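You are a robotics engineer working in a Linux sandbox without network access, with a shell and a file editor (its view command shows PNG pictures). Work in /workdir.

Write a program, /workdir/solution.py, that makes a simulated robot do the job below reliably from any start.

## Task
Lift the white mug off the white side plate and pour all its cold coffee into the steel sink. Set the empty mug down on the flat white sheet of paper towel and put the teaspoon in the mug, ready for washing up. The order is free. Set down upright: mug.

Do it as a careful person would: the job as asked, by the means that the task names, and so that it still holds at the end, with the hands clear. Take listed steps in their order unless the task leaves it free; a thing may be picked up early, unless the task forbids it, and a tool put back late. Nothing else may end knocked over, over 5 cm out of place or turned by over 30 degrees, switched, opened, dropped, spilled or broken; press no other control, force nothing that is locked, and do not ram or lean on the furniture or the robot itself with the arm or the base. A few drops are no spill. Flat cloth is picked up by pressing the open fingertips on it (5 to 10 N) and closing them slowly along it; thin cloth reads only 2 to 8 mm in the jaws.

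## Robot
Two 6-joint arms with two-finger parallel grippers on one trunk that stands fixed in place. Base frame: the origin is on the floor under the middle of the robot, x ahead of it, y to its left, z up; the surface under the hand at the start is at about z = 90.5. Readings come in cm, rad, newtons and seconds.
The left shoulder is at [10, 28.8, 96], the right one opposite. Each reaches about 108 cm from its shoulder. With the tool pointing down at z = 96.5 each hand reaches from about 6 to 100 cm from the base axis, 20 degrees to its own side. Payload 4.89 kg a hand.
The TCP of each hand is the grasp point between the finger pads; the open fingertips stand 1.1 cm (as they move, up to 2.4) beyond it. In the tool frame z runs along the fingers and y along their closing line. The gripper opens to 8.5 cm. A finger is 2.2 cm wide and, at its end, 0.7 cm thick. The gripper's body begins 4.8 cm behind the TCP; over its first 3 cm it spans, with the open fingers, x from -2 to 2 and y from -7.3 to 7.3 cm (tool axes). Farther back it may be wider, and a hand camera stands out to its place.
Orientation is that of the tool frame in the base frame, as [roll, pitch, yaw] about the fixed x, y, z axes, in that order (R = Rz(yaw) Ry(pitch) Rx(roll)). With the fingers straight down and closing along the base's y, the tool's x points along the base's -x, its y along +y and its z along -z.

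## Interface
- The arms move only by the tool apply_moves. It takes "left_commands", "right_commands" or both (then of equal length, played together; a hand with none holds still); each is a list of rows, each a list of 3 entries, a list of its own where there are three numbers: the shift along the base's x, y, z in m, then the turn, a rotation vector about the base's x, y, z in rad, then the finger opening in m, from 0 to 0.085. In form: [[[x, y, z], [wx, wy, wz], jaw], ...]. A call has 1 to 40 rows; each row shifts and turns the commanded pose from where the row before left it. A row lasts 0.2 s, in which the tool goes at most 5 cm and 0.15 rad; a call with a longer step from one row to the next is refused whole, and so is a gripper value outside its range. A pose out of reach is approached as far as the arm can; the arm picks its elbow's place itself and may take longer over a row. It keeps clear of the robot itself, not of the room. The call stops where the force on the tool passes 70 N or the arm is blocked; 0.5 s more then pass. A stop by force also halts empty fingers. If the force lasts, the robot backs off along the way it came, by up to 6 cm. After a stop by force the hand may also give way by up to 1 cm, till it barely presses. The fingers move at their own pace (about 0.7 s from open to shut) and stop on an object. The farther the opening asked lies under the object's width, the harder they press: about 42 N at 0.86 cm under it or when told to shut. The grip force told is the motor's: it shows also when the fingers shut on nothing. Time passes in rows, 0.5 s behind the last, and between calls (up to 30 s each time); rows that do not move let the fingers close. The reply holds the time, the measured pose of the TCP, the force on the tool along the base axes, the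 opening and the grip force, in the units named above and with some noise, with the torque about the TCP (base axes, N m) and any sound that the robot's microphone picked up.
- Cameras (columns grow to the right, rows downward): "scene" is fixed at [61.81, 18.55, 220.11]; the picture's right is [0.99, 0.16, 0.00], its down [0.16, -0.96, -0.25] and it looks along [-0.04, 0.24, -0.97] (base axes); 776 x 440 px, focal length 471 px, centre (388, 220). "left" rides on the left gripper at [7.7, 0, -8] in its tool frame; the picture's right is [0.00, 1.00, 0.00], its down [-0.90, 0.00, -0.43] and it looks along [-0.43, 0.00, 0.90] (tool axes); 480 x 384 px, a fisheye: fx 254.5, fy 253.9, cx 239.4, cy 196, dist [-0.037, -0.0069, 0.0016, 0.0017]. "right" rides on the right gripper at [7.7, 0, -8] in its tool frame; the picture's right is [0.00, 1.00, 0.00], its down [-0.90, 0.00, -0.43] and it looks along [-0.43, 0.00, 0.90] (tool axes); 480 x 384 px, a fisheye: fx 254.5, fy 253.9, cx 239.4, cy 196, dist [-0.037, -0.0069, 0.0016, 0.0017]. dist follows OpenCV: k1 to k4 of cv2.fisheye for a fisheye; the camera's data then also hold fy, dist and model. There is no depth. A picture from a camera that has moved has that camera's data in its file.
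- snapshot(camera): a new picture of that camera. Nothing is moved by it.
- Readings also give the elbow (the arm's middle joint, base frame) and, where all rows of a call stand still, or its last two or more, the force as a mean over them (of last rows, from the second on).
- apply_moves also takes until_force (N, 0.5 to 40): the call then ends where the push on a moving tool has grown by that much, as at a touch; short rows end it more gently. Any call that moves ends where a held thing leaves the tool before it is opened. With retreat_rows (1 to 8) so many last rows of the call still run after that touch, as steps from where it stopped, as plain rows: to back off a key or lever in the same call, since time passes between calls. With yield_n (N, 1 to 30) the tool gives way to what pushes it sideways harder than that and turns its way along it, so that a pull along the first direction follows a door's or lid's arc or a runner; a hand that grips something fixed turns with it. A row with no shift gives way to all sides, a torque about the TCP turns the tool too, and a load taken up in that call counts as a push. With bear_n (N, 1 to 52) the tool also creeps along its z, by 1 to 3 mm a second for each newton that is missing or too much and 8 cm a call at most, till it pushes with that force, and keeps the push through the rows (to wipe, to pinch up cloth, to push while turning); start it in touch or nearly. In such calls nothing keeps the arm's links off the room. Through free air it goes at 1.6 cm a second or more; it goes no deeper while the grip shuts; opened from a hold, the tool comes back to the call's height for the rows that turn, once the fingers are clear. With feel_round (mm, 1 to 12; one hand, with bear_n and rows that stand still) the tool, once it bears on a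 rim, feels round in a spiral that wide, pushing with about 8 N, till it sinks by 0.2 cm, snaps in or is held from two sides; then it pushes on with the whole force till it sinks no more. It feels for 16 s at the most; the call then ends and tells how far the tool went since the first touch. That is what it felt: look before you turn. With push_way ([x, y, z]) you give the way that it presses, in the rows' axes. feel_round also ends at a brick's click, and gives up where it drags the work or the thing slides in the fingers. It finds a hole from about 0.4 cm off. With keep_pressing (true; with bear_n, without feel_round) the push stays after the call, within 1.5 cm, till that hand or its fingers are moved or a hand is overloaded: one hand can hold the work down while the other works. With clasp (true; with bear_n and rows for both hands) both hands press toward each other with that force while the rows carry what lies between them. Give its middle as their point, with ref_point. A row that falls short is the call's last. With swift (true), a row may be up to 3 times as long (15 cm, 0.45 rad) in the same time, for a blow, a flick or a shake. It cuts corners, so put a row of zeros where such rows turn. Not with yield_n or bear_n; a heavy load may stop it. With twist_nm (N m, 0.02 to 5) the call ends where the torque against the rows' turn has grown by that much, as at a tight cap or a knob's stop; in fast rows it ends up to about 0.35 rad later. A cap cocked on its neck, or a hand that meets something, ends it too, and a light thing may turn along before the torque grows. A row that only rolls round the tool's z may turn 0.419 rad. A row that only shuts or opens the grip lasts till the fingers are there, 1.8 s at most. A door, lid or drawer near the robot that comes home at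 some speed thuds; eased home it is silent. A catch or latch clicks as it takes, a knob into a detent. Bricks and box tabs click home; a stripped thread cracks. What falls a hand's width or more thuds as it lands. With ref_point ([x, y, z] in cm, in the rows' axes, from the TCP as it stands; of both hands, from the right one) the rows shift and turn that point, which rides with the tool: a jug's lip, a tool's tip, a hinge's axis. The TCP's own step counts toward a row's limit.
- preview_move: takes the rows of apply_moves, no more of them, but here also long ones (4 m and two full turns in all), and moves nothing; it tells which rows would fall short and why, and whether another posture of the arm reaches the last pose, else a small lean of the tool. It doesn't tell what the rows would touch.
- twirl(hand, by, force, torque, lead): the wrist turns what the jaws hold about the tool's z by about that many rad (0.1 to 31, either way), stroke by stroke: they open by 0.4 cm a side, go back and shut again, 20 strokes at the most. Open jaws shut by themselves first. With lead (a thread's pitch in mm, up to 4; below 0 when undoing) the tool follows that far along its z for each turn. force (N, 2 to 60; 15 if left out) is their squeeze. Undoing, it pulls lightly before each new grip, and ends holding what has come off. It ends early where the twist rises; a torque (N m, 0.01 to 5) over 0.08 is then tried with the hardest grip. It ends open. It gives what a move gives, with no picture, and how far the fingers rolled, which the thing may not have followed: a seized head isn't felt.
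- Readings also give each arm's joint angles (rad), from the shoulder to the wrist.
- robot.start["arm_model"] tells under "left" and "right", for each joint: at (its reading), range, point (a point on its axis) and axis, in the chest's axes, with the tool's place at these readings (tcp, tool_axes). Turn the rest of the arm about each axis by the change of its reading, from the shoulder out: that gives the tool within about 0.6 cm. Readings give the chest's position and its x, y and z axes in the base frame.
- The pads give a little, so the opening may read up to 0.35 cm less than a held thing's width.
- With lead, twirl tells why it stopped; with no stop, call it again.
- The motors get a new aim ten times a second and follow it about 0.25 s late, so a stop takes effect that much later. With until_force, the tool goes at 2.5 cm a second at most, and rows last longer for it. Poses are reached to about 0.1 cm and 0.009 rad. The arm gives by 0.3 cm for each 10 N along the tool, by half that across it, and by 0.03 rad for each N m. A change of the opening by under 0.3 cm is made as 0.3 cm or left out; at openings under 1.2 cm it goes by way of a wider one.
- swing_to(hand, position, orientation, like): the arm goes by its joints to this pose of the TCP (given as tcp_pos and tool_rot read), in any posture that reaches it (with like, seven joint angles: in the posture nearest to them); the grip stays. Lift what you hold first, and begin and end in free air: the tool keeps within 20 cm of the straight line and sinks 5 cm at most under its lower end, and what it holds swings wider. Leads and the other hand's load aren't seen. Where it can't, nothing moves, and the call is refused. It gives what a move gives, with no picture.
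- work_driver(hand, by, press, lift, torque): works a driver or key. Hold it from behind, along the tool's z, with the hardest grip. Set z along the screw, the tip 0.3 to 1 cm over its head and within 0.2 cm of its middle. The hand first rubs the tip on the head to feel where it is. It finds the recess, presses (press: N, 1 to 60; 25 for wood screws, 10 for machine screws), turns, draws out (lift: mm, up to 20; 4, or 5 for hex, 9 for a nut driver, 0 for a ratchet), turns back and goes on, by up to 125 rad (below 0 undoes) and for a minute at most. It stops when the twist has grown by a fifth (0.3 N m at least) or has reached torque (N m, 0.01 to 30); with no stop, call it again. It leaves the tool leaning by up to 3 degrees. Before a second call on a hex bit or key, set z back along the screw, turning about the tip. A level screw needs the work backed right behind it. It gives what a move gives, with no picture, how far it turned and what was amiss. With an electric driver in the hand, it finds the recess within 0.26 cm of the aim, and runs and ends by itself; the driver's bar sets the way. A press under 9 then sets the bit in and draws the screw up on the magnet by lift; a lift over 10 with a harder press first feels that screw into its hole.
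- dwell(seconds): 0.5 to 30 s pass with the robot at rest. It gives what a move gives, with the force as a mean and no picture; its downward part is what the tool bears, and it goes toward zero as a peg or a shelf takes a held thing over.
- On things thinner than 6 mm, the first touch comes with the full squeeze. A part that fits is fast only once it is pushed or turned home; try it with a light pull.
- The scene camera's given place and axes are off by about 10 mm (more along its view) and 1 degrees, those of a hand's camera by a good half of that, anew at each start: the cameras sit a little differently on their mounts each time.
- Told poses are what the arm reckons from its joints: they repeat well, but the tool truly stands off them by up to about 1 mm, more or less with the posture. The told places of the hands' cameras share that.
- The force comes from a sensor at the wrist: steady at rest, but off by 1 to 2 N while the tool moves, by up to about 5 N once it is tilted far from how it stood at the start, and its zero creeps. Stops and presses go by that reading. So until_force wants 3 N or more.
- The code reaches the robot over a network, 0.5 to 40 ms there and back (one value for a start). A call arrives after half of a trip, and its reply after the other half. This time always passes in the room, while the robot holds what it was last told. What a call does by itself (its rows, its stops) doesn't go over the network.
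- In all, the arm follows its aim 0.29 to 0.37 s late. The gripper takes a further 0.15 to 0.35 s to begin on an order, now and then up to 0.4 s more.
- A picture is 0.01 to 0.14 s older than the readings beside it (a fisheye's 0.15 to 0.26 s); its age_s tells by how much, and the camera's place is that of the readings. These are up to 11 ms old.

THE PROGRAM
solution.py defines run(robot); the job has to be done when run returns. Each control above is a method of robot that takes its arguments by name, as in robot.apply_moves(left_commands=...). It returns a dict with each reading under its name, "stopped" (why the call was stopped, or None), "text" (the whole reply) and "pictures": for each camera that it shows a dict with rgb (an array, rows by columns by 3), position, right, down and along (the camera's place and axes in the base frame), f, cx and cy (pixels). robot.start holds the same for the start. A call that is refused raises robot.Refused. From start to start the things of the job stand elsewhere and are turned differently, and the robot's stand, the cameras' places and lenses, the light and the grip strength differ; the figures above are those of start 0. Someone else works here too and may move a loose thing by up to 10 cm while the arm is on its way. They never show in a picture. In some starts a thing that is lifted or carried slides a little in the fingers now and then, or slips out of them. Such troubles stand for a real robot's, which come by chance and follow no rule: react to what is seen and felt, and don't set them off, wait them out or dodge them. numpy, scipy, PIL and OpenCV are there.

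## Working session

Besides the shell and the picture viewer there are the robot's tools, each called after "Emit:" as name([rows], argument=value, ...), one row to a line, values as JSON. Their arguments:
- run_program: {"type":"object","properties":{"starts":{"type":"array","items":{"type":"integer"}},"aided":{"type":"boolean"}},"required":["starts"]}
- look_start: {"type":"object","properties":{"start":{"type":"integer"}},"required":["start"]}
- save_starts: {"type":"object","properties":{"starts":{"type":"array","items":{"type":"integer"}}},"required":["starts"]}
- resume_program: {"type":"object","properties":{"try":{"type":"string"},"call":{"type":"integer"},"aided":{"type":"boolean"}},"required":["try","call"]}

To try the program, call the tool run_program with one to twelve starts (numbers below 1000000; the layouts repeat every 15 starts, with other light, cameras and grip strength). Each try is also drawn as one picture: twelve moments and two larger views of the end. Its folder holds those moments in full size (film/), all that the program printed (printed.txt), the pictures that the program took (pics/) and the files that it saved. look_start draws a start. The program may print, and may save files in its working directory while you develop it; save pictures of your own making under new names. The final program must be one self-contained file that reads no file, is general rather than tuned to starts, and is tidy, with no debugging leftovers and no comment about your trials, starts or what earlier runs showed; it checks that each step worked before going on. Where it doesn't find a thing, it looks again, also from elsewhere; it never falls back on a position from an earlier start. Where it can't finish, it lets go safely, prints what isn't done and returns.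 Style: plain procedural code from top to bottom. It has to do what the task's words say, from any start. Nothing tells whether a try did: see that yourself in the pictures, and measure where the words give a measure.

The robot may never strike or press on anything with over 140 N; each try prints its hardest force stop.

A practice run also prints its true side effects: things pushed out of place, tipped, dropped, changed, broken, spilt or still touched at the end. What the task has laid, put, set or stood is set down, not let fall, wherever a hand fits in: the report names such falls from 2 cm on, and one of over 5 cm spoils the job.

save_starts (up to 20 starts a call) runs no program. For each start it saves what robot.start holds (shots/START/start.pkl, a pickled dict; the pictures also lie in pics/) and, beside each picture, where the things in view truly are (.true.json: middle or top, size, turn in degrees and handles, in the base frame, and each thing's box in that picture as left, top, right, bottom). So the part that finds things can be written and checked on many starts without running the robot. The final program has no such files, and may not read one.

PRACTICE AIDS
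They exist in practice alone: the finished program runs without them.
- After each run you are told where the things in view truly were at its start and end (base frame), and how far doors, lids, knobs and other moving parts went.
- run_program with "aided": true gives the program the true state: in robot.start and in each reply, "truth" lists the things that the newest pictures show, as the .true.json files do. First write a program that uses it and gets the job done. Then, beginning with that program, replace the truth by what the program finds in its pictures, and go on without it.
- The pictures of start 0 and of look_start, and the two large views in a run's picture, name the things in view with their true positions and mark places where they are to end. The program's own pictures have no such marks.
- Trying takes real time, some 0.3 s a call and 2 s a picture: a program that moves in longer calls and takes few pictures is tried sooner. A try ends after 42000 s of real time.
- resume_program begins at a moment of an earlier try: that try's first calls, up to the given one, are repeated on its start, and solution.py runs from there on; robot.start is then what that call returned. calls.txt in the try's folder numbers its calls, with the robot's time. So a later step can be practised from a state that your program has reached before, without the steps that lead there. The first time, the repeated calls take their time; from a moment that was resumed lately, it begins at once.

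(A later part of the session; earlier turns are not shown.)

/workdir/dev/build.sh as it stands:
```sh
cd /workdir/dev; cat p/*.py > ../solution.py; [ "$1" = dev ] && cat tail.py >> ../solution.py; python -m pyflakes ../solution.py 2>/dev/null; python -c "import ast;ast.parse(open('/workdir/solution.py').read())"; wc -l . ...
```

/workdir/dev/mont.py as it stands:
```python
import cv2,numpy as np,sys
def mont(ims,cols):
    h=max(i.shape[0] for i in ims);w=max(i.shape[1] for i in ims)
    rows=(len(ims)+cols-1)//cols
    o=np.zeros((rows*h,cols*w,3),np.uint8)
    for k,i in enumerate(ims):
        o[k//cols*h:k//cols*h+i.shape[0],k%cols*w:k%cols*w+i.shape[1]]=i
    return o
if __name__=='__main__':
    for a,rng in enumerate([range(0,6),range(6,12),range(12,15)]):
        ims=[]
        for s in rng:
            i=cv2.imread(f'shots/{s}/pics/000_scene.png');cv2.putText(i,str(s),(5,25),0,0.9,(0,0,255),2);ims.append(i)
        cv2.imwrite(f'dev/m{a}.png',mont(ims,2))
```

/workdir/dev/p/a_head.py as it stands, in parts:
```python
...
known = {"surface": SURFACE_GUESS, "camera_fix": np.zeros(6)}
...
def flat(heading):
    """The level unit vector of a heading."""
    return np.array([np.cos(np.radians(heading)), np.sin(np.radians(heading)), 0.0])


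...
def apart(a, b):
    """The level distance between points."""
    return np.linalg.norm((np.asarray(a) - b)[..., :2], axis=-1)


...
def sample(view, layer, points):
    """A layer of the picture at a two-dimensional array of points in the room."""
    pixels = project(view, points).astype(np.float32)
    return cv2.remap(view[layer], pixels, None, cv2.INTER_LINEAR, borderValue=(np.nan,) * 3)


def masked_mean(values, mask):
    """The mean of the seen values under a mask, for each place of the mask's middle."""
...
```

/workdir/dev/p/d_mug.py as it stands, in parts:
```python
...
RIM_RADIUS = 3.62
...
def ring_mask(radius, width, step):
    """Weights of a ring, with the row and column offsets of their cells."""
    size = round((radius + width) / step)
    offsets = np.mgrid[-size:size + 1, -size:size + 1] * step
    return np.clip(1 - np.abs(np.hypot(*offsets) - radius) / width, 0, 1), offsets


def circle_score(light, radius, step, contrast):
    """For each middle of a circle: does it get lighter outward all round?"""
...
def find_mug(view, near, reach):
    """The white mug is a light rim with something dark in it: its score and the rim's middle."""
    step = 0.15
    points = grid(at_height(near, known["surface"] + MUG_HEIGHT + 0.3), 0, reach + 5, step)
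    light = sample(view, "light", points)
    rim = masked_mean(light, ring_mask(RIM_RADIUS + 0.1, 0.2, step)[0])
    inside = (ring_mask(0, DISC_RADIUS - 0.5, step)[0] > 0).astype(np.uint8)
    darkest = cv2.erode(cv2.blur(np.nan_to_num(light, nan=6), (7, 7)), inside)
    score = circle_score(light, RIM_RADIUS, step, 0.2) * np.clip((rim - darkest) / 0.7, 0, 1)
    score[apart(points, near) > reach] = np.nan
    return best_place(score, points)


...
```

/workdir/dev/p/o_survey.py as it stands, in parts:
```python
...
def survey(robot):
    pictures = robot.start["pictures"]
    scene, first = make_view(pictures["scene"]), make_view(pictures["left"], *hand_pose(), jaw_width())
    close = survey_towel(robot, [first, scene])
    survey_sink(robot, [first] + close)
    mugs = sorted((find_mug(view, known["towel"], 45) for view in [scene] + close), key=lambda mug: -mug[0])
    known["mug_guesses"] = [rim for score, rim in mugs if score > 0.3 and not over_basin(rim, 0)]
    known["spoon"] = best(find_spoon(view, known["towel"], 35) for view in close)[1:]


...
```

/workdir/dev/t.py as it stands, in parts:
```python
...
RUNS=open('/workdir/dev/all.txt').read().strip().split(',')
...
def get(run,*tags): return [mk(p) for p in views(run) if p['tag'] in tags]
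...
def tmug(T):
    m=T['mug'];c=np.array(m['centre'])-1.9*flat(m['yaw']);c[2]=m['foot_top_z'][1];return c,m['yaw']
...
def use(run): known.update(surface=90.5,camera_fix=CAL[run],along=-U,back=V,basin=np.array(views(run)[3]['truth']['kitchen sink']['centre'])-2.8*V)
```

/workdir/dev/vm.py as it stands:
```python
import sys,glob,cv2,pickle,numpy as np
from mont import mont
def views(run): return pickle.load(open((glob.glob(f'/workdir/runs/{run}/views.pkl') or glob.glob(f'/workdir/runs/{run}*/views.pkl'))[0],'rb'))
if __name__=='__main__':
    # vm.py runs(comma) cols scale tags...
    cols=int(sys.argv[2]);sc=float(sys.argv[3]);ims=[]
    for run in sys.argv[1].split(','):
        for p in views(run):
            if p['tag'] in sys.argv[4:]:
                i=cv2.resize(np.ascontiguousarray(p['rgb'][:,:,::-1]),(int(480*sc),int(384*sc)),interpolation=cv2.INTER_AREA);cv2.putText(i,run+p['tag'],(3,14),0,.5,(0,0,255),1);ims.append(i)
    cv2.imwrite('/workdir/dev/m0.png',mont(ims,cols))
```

View /workdir/dev/m0.png

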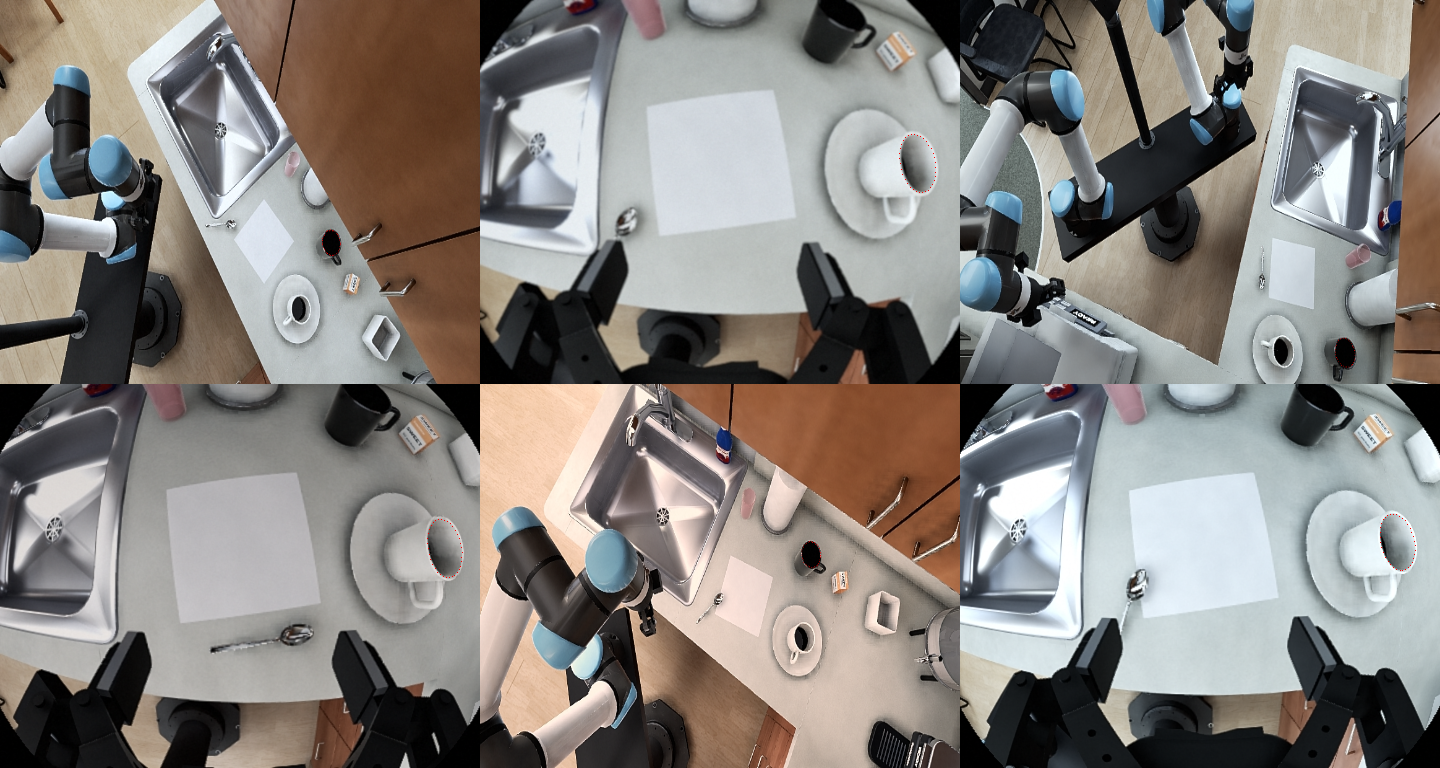

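```bash
cd /workdir/dev; cat > x1.py <<'E'
exec(open('t.py').read())
ring=np.array([flat(h) for h in range(0,360,6)])[None]
for run in RUNS:
  use(run);o2=[]
  T=views(run)[3]['truth'];tw=np.array(T['paper towel']['centre']);known.update(towel=tw,towel_yaw=53)
  m=tmug(T)[0]
  def d(v,c): return np.nanmean(sample(v,'light',c+3.72*ring))-np.nanmean(sample(v,'light',c+2.9*ring))
  for v in get(run,'start_scene','tw2'):
    s,c=find_mug(v,m,4);b=m+(-7*U+22.5*V);s2,c2=find_mug(v,b,7);o2.append(f"W{s:.2f} {d(v,c):.2f} B{s2:.2f} {d(v,c2):.2f}")
  for v in get(run,'mug0','mug1','mug2','mug3','set0','ins0','ins1','end0'):
    mm=tmug(v['p']['truth'])[0] if 'mug' in v['p']['truth'] else m
    s,c=find_mug(v,mm,3);o2.append(f"{s:.2f} {d(v,c):.2f}")
  print(run[9:].ljust(2),'|'.join(o2))
E
python x1.py
```

```text
0  W0.82 1.08 B0.91 1.27|W0.66 0.55 B0.61 1.21|0.82 0.63|0.81 0.73|0.75 0.61|0.43 0.39|0.82 0.60|0.62 0.68|0.70 0.89|0.79 0.61
1  W0.84 1.43 B0.91 0.95|W0.72 0.49 B0.59 0.98|0.82 0.46|0.78 0.68|0.65 0.67|0.31 0.50
2  W0.81 1.05 B0.91 1.36|W0.72 0.36 B0.64 1.20|0.78 0.79|0.75 0.81|0.60 0.66|0.37 0.36|0.83 0.52|0.69 0.65|0.75 0.93|0.75 0.49
3  W0.85 1.40 B0.89 1.15|W0.74 0.62 B0.84 0.85|0.85 0.60|0.79 0.70|0.77 0.87|0.32 0.44|0.85 0.68|0.63 0.79|0.64 0.77|0.71 0.68
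4  W0.88 1.68 B0.83 1.10|W0.75 0.50 B0.65 0.86|0.87 0.72|0.82 0.87|0.68 0.68|0.35 0.51|0.84 0.68|0.58 0.76|0.63 1.01|0.73 0.68
5  W0.87 1.34 B0.82 1.11|W0.75 0.44 B0.76 1.02|0.84 0.60|0.79 0.60|0.70 0.74|0.32 0.41|0.83 0.64|0.68 0.67|0.77 0.91|0.79 0.67
6  W0.76 1.17 B0.92 1.19|W0.69 0.58 B0.87 1.08|0.86 0.63|0.83 0.72|0.71 0.72|0.42 0.49|0.80 0.66|0.55 0.73|0.55 0.87|0.79 0.67
7  W0.84 1.65 B0.67 0.80|W0.70 0.67 B0.59 0.88|0.86 0.70|0.76 0.74|0.72 0.51|0.36 0.40|0.84 0.75|0.70 0.82|0.73 1.04|0.83 0.75
8  W0.76 0.87 B0.80 1.36|W0.69 0.44 B0.90 1.27|0.82 0.37|0.81 0.32|0.69 0.58|0.29 0.35|0.83 0.54|0.72 0.66|0.74 0.83|0.75 0.55
9  W0.67 1.08 B0.91 1.36|W0.67 0.46 B0.63 1.06|0.82 0.81|0.76 0.94|0.63 0.69|0.42 0.36|0.85 0.54|0.58 0.72|0.67 0.83|0.79 0.58
10 W0.82 1.02 B0.90 1.19|W0.69 0.49 B0.74 1.30|0.85 0.69|0.83 0.71|0.73 0.65|0.40 0.41|0.81 0.60|0.65 0.73|0.71 0.95|0.77 0.62
11 W0.85 1.16 B0.91 1.31|W0.69 0.53 B0.67 1.15|0.83 0.43|0.80 0.37|0.74 0.60|0.33 0.21|0.77 0.57|0.61 0.72|0.61 0.92|0.72 0.58
12 W0.83 1.49 B0.88 1.35|W0.68 0.67 B0.77 0.92|0.85 0.59|0.81 0.66|0.69 0.78|0.36 0.43|0.83 0.65|0.58 0.74|0.63 0.92|0.78 0.65
13 W0.67 0.70 B0.58 1.00|W0.70 0.43 B0.67 1.29|0.77 0.51|0.71 0.57|0.64 0.61|0.36 0.36|0.81 0.52|0.62 0.63|0.71 0.87|0.73 0.55
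14 W0.78 1.23 B0.54 0.60|W0.63 0.68 B0.60 0.87|0.83 0.70|0.83 0.84|0.75 0.75|0.39 0.43|0.79 0.70|0.58 0.87|0.62 1.01|0.74 0.70
```

```bash
cd /workdir/dev; cat > x1.py <<'E'
exec(open('t.py').read())
ring=np.array([flat(h) for h in range(0,360,6)])[None]
for run in RUNS:
  use(run);o2=[]
  T=views(run)[3]['truth'];tw=np.array(T['paper towel']['centre']);known.update(towel=tw,towel_yaw=53)
  m=tmug(T)[0]
  def d(v,c): return np.nanpercentile(v['light'],70)-np.nanmean(sample(v,'light',c+3.1*ring))
  for v in get(run,'start_scene','tw2'):
    s,c=find_mug(v,m,4);b=m+(-7*U+22.5*V);s2,c2=find_mug(v,b,7);o2.append(f"W{d(v,c):.2f} B{d(v,c2):.2f}")
  for v in get(run,'mug0','mug1','mug2','set0','ins0','ins1','end0'):
    mm=tmug(v['p']['truth'])[0] if 'mug' in v['p']['truth'] else m
    s,c=find_mug(v,mm,3);o2.append(f"{d(v,c):.2f}")
  print(run[9:].ljust(2),'|'.join(o2))
E
python x1.py
```

```text
0  W0.73 B2.37|W0.46 B2.34|0.32|0.40|0.59|0.42|0.50|0.80|0.44
1  W1.10 B2.42|W0.43 B2.44|0.29|0.32|0.69
2  W0.86 B2.50|W0.42 B2.58|0.42|0.53|0.64|0.44|0.59|0.99|0.45
3  W1.12 B2.25|W0.54 B2.44|0.35|0.35|0.75|0.55|0.66|0.89|0.59
4  W1.22 B2.09|W0.49 B2.46|0.36|0.47|0.65|0.56|0.75|1.07|0.55
5  W1.07 B2.07|W0.49 B2.53|0.34|0.33|0.66|0.52|0.62|1.05|0.55
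6  W0.81 B2.48|W0.57 B2.54|0.38|0.42|0.65|0.51|0.59|0.91|0.53
7  W1.09 B1.71|W0.53 B2.34|0.36|0.33|0.69|0.57|0.64|1.01|0.56
8  W0.58 B1.94|W0.42 B2.52|0.30|0.26|0.48|0.47|0.62|1.02|0.52
9  W0.59 B2.38|W0.47 B2.51|0.37|0.72|0.71|0.54|0.64|0.97|0.57
10 W0.74 B2.35|W0.56 B2.57|0.37|0.38|0.57|0.50|0.65|1.04|0.51
11 W0.85 B2.42|W0.42 B2.29|0.30|0.28|0.56|0.47|0.60|0.98|0.47
12 W0.91 B2.21|W0.57 B2.49|0.37|0.37|0.74|0.50|0.60|0.96|0.51
13 W0.30 B1.40|W0.50 B2.59|0.24|0.25|0.63|0.46|0.59|1.00|0.47
14 W0.60 B1.46|W0.38 B2.26|0.36|0.43|0.65|0.51|0.64|0.99|0.52
```

```bash
cd /workdir/dev; python - <<'E'
s=open('p/d_mug.py').read()
s=s.replace('''    """The white mug is a light rim with something dark in it: its score and the rim's middle."""''','''    """The white mug is a light rim and inner wall round something dark: its score and the rim's middle."""''')
s=s.replace('''    score = circle_score(light, RIM_RADIUS, step, 0.2) * np.clip((rim - darkest) / 0.7, 0, 1)
''','''    wall = masked_mean(light, ring_mask(RIM_RADIUS - 0.5, 0.2, step)[0])
    white = np.clip((wall - np.nanpercentile(view["light"], 70) + 1.9) / 0.7, 0, 1)
    score = circle_score(light, RIM_RADIUS, step, 0.2) * np.clip((rim - darkest) / 0.7, 0, 1) * white
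''')
open('p/d_mug.py','w').write(s)
E
cat > x1.py <<'E'
exec(open('t.py').read())
for run in RUNS:
  use(run);o2=[]
  T=views(run)[3]['truth'];tw=np.array(T['paper towel']['centre']);known.update(towel=tw,towel_yaw=53)
  m=tmug(T)[0]
  for v in get(run,'start_scene','tw0','tw1','tw2'):
    s,c=find_mug(v,tw,45);o2.append(f"{s:.2f} {apart(c,m):4.1f}")
  print(run[9:].ljust(2),' | '.join(o2))
E
python x1.py; bash build.sh dev
```

```text
0  0.83  2.0 | 0.46 18.8 | 0.50 51.9 | 0.66  0.3
1  0.87  4.2 | 0.43 19.5 | 0.42 51.1 | 0.71  0.4
2  0.82  3.6 | 0.45 18.7 | 0.50 52.6 | 0.73  0.3
3  0.85  0.4 | 0.46 18.0 | 0.54 52.4 | 0.75  0.4
4  0.89  1.5 | 0.44 18.4 | 0.43 51.7 | 0.76  0.5
5  0.87  1.7 | 0.44 18.3 | 0.47 52.2 | 0.75  0.7
6  0.76  0.8 | 0.42 19.3 | 0.53 52.4 | 0.67  0.4
7  0.86  1.8 | 0.43 18.5 | 0.48 52.1 | 0.70  0.3
8  0.76  2.2 | 0.46 18.2 | 0.49 52.2 | 0.69  0.5
9  0.66  2.8 | 0.43 18.2 | 0.50 52.2 | 0.66  0.6
10 0.83  0.8 | 0.45 18.4 | 0.47 52.8 | 0.69  0.3
11 0.84  1.3 | 0.44 18.7 | 0.49 51.5 | 0.70  0.2
12 0.83  1.9 | 0.45 18.7 | 0.53 52.6 | 0.68  0.3
13 0.67  1.0 | 0.45 18.6 | 0.50 52.4 | 0.70  0.6
14 0.78  0.4 | 0.45 18.7 | 0.51 52.0 | 0.62  0.1
1003 ../solution.py
```

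```bash
cd /workdir/dev; sed -i 's/if score > 0.3 and not over_basin(rim, 0)\]/if score > 0.55 and not over_basin(rim, 0)]/' p/o_survey.py; bash build.sh dev
```

```text
1003 ../solution.py
```

Emit:
run_program(starts=[15])

```text
start 15: the program ran to its end; ended at 261 s after 153 calls; force stops 0; side effects: none; picture: runs/011_start15/film.png
truly, at the start (base frame, cm): mug middle [85.7, 19.2, 96.4], turned -135.0 degrees; kitchen sink middle [45.3, 82.1, 70.8], turned -45.0 degrees; paper towel middle [70.7, 38.9, 90.5], its own corners [[68.8, 52.2, 90.5], [57.4, 37.0, 90.5], [72.6, 25.6, 90.5], [84.0, 40.8, 90.5]], 100% lying open; teaspoon middle [50.8, 40.7, 91.2], turned 11.0 degrees
truly, at the end (base frame, cm): mug middle [70.7, 38.6, 95.8], turned -70.0 degrees; kitchen sink middle [45.3, 82.1, 70.8], turned -45.0 degrees; paper towel middle [70.7, 39.0, 90.6], its own corners [[66.4, 51.6, 90.5], [58.0, 34.5, 90.5], [75.3, 26.5, 90.5], [83.0, 43.8, 90.6]], 100% lying open; teaspoon middle [71.5, 40.4, 97.5], turned -180.0 degrees; paper towel roll middle [92.1, 59.5, 105.7], turned -135.0 degrees; paper towel stand middle [92.1, 59.5, 108.8], turned -135.0 degrees; side plate middle [87.0, 20.5, 91.5], turned -135.0 degrees; mug middle [98.9, 39.7, 95.8], turned -45.0 degrees; tumbler middle [79.2, 63.6, 96.3], turned -135.0 degrees; sweetener box middle [108.9, 31.1, 94.0], turned -105.0 degrees
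truly, parts that move: kitchen sink faucet lever turns from 0 (shut) to 28 (open) degrees: -0 at the start, -0 to -0 on the way, -0 at the end
Done: the mug stands empty on the paper towel, with the teaspoon in it.
pictures 37 grips 3 spoon takes 1
```

View /workdir/runs/011_start15/film.png

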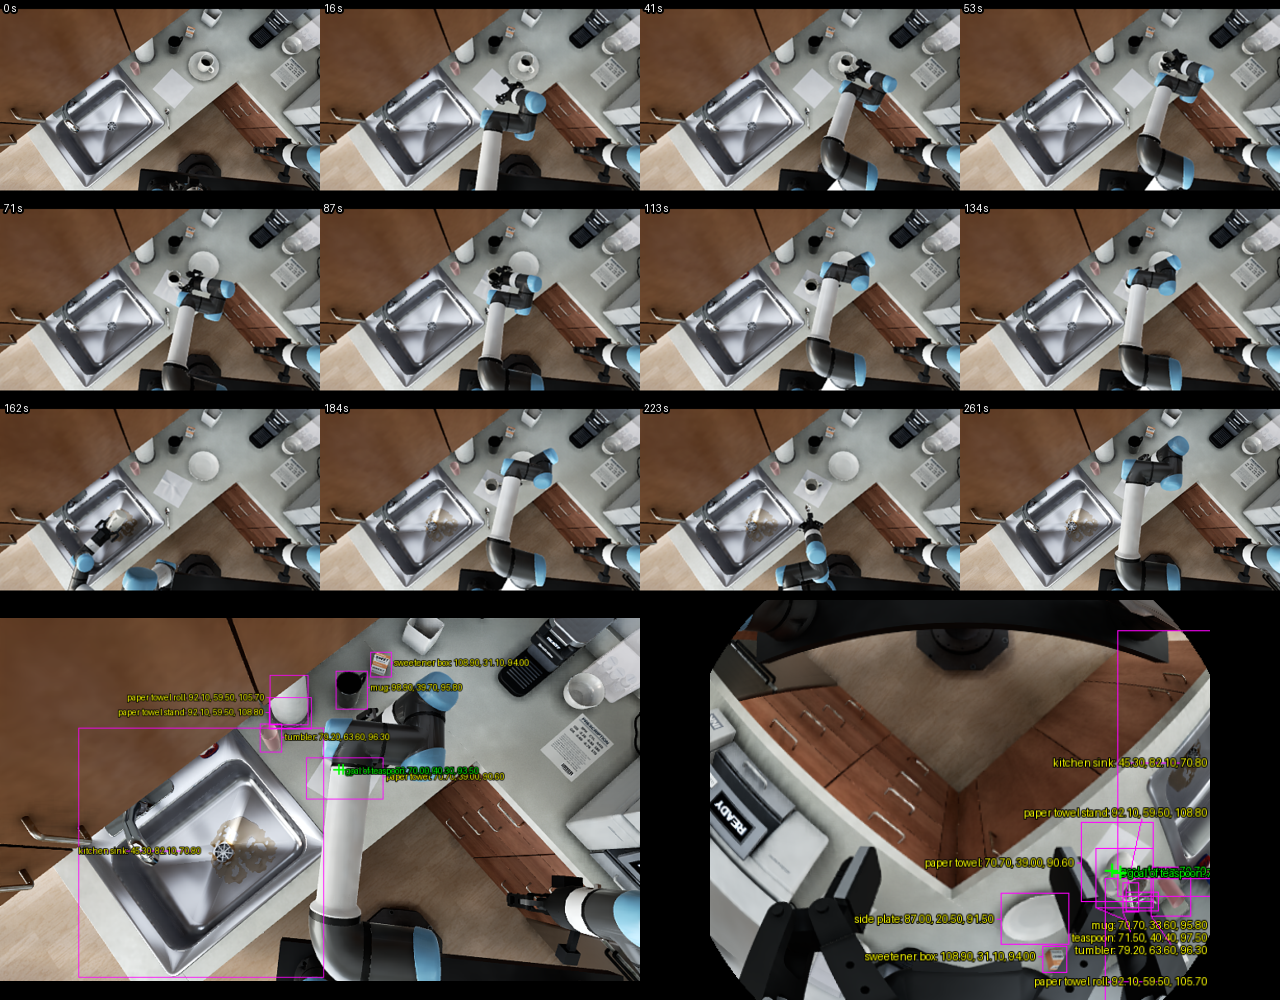

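```bash
cd /workdir; cat runs/011_start15/log.txt | cut -c1-200
```

```text
   0.0 p1  find_towel -> (0.98 [72.17 39.28 90.50] 53.00)
   0.0 p1  find_towel -> (0.98 [68.76 37.85 90.50] 54.00)
   6.3 p2  find_towel -> (0.97 [71.06 39.24 90.50] 53.00)
  11.4 p3  find_towel -> (0.98 [70.77 38.84 90.50] 54.00)
  17.3 p4  find_towel -> (0.98 [70.07 38.74 90.50] 53.00)
  17.3 p4  calibrate -> ([70.49 38.89 90.48] 53.20 0.94)
  17.3 p4  find_sink -> (0.23 [44.08 82.12 90.28] 137.00)
  25.2 p5  find_sink -> (0.28 [45.22 82.33 90.28] 134.00)
  25.2 p5  find_mug -> (0.82 [85.34 19.69 101.08])
  25.2 p5  find_mug -> (0.52 [83.69 3.64 101.08])
  25.2 p5  find_mug -> (0.52 [73.34 71.44 101.08])
  25.2 p5  find_mug -> (0.70 [87.14 20.29 101.08])
  25.2 p5  find_spoon -> (0.72 [50.79 40.59 90.28] 12.25)
  25.2 p5  find_spoon -> (0.66 [50.99 40.64 90.28] 11.75)
  25.2 p5  find_spoon -> (0.29 [68.27 66.96 90.28] 225.75)
  34.8 p6   find_mug -> (0.83 [86.84 20.59 101.08])
  34.8 p6   find_disc -> ([86.76 20.49 95.30] 1.00)
  34.8 p6   find_bar -> (0.40 224)
  34.8 p6  locate_mug -> view rim [86.76 20.49 101.54] h 224 e False
  37.6 p7   find_mug -> (0.75 [86.76 20.79 101.08])
  42.0 p8   find_mug -> (0.70 [86.76 20.94 101.08])
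  47.4 p8   set_jaw -> None   tcp [86.61, 20.4, 99.0] w 7.77 F [-0.7, 0.6, 3.3]
  48.3 p9   find_disc -> ([86.80 20.64 95.32] 0.98)
  48.3 p9  grip_mug -> True   tcp [86.61, 20.4, 99.0] w 7.77 F [-0.9, 0.9, 3.6]
  50.8 p10   find_disc -> ([86.78 20.69 97.02] 0.98)
  50.8 p10  mug_sits_well -> True   tcp [86.58, 20.43, 100.72] w 7.77 F [-1.0, 0.1, -0.9]
  53.4 p11   find_disc -> ([86.84 20.69 99.22] 0.97)
  53.4 p11  mug_sits_well -> True   tcp [86.63, 20.41, 102.9] w 7.77 F [-1.4, 0.8, -1.3]
  53.4 p11 lift_mug -> True   tcp [86.63, 20.41, 102.9] w 7.77 F [-1.4, 0.8, -1.3]
  57.8     STOP stopped in row 18 (left hand): the held thing left the tool; [71.05, 38.07, 102.87] []
  57.8 p11  mug_sits_well -> False   tcp [71.05, 38.07, 102.87] w 2.55 F [-3.1, 1.4, 2.3]
  57.8 p11 pour_out -> None
  57.8 p11 place_on_towel -> [70.49 38.89 90.28]
  60.1 p11  set_jaw -> None   tcp [71.01, 38.07, 102.89] w 8.49 F [-3.0, 2.1, 2.3]
  63.6 p11 lower_mug -> None
  66.1 p12  find_mug -> (0.85 [74.80 39.27 101.08])
  68.1 p13  find_mug -> (0.87 [74.80 39.27 101.08])
  68.1 p13  find_disc -> ([74.86 39.22 94.45] 1.00)
  68.1 p13  find_bar -> (0.21 245.02)
  68.1 p13 locate_mug -> view rim [74.86 39.22 100.95] h 245.01897006339203 e False
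  71.5 p14  find_mug -> (0.82 [74.86 39.22 101.08])
  75.9 p15  find_mug -> (0.79 [74.86 39.22 101.08])
  80.7 p15  set_jaw -> None   tcp [74.75, 39.09, 98.43] w 7.83 F [-1.8, 1.4, 3.2]
  81.5 p16  find_disc -> ([74.77 39.26 94.73] 0.97)
  81.5 p16 grip_mug -> True   tcp [74.75, 39.09, 98.43] w 7.83 F [-1.7, 1.2, 3.0]
  84.0 p17   find_disc -> ([74.83 39.28 96.46] 0.97)
  84.0 p17  mug_sits_well -> True   tcp [74.79, 39.09, 100.19] w 7.83 F [-2.6, 1.3, -1.5]
  86.8 p18   find_disc -> ([74.84 39.33 99.19] 0.98)
  86.8 p18  mug_sits_well -> True   tcp [74.78, 39.13, 102.92] w 7.83 F [-2.2, 1.2, -1.6]
  86.8 p18 lift_mug -> True   tcp [74.78, 39.13, 102.92] w 7.83 F [-2.2, 1.2, -1.6]
  91.7 p19   find_disc -> ([70.46 39.02 99.10] 1.00)
  91.7 p19  mug_sits_well -> True   tcp [70.53, 38.72, 102.9] w 7.77 F [-3.2, 1.9, -2.3]
  99.2 p20   find_disc -> ([47.24 69.79 97.68] 1.00)
  99.2 p20  mug_sits_well -> False   tcp [47.65, 69.44, 102.87] w 7.77 F [-3.7, 2.6, -4.4]
  99.2 p20 pour_out -> None
  99.2 p20 place_on_towel -> [70.49 38.89 90.28]
 108.4     STOP stopped in row 10 (left hand): the force on the tool changed [70.52, 38.72, 101.49] []
 110.1 p20  set_jaw -> None   tcp [70.53, 38.72, 101.49] w 8.52 F [-3.6, 2.2, 1.7]
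 113.8 p20 lower_mug -> None
 116.3 p21  find_mug -> (0.87 [69.73 40.55 101.08])
 116.3 p21  find_disc -> ([69.84 40.41 94.39] 1.00)
 116.3 p21  find_bar -> (0.11 290.41)
 116.3 p21 locate_mug -> view rim [69.84 40.41 100.85] h 290.4055959966232 e False
 119.0 p22  find_mug -> (0.86 [69.84 40.41 101.08])
 123.4 p23  find_mug -> (0.85 [69.84 40.41 101.08])
 128.2 p23  set_jaw -> None   tcp [69.91, 40.22, 98.33] w 7.71 F [-3.5, 2.3, 1.6]
 129.1 p24  find_disc -> ([69.85 40.42 94.69] 0.98)
 129.1 p24 grip_mug -> True   tcp [69.91, 40.22, 98.34] w 7.71 F [-3.3, 2.3, 1.6]
 131.5 p25   find_disc -> ([69.82 40.44 96.50] 1.00)
 131.5 p25  mug_sits_well -> True   tcp [69.88, 40.26, 100.11] w 7.71 F [-4.1, 2.0, -2.6]
 134.3 p26   find_disc -> ([69.81 40.49 99.26] 1.00)
 134.3 p26  mug_sits_well -> True   tcp [69.9, 40.32, 102.87] w 7.71 F [-3.8, 2.2, -2.7]
 134.3 p26 lift_mug -> True   tcp [69.9, 40.32, 102.87] w 7.71 F [-3.8, 2.2, -2.7]
 137.4 p27   find_disc -> ([70.50 38.90 99.18] 1.00)
 137.4 p27  mug_sits_well -> True   tcp [70.59, 38.71, 102.83] w 7.71 F [-4.3, 2.3, -3.6]
 144.9 p28   find_disc -> ([47.59 69.56 99.19] 1.00)
 144.9 p28  mug_sits_well -> True   tcp [47.74, 69.41, 102.81] w 7.71 F [-4.2, 1.7, -4.2]
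 168.0 p28 pour_out -> None
 168.0 p28 place_on_towel -> [70.49 38.89 90.28]
 178.6     STOP stopped in row 18 (left hand): the force on the tool changed [70.52, 38.7, 98.68] []
 180.3 p28  set_jaw -> None   tcp [70.52, 38.71, 98.68] w 8.52 F [-4.0, 1.7, 1.4]
 184.4 p28 lower_mug -> None
 186.9 p29  find_mug -> (0.85 [69.84 40.34 101.08])
 186.9 p29  find_disc -> ([69.85 40.33 91.23] 1.00)
 186.9 p29  find_bar -> (0.09 291.96)
 186.9 p29 locate_mug -> view rim [69.85 40.33 100.83] h 289.95773999425865 e True
 186.9 p29 find_towel -> (0.60 [70.49 38.89 90.28] 64.00)
 190.6 p30 find_spoon -> (0.66 [50.74 40.73 90.28] 12.25)
 190.6 p30 choose_grasp -> 372.25
 205.0 p31  find_spoon -> (0.71 [50.99 40.68 90.28] 11.75)
 211.3 p32  find_spoon -> (0.53 [50.89 40.58 90.28] 12.50)
 215.6     STOP stopped in row 8 (left hand): the force on the tool changed  [48.11, 39.97, 92.98] []
 218.5 p32  set_jaw -> None   tcp [48.12, 39.99, 93.17] w 0.75 F [-0.6, -0.6, 1.9]
 222.6 p32 take_spoon -> True   tcp [48.14, 39.99, 107.25] w 0.75 F [-0.4, -0.9, 1.6]
 234.1 p33  find_mug -> (0.65 [69.85 40.33 101.08])
 237.8 p34  find_mug -> (0.66 [69.70 40.33 101.08])
 244.8     STOP stopped in row 14 (left hand): the force on the tool changed [70.23, 40.34, 100.78] []
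 247.4 p35  set_jaw -> None   tcp [70.23, 40.34, 100.78] w 2.01 F [0.2, -0.7, 2.5]
 252.7 p35 stand_spoon_in_mug -> None
 258.6 p36  find_mug -> (0.79 [69.85 40.33 101.08])
 258.6 p36  find_disc -> ([69.86 40.33 91.22] 0.97)
 258.6 p36  find_bar -> (0.09 317.96)
 258.6 p36 locate_mug -> view rim [69.83 40.36 100.88] h 289.95773999425865 e True
 258.6 p36 find_towel -> (0.56 [70.49 38.89 90.28] 65.00)
 258.6 p36 find_bar -> (0.40 1.96)
```

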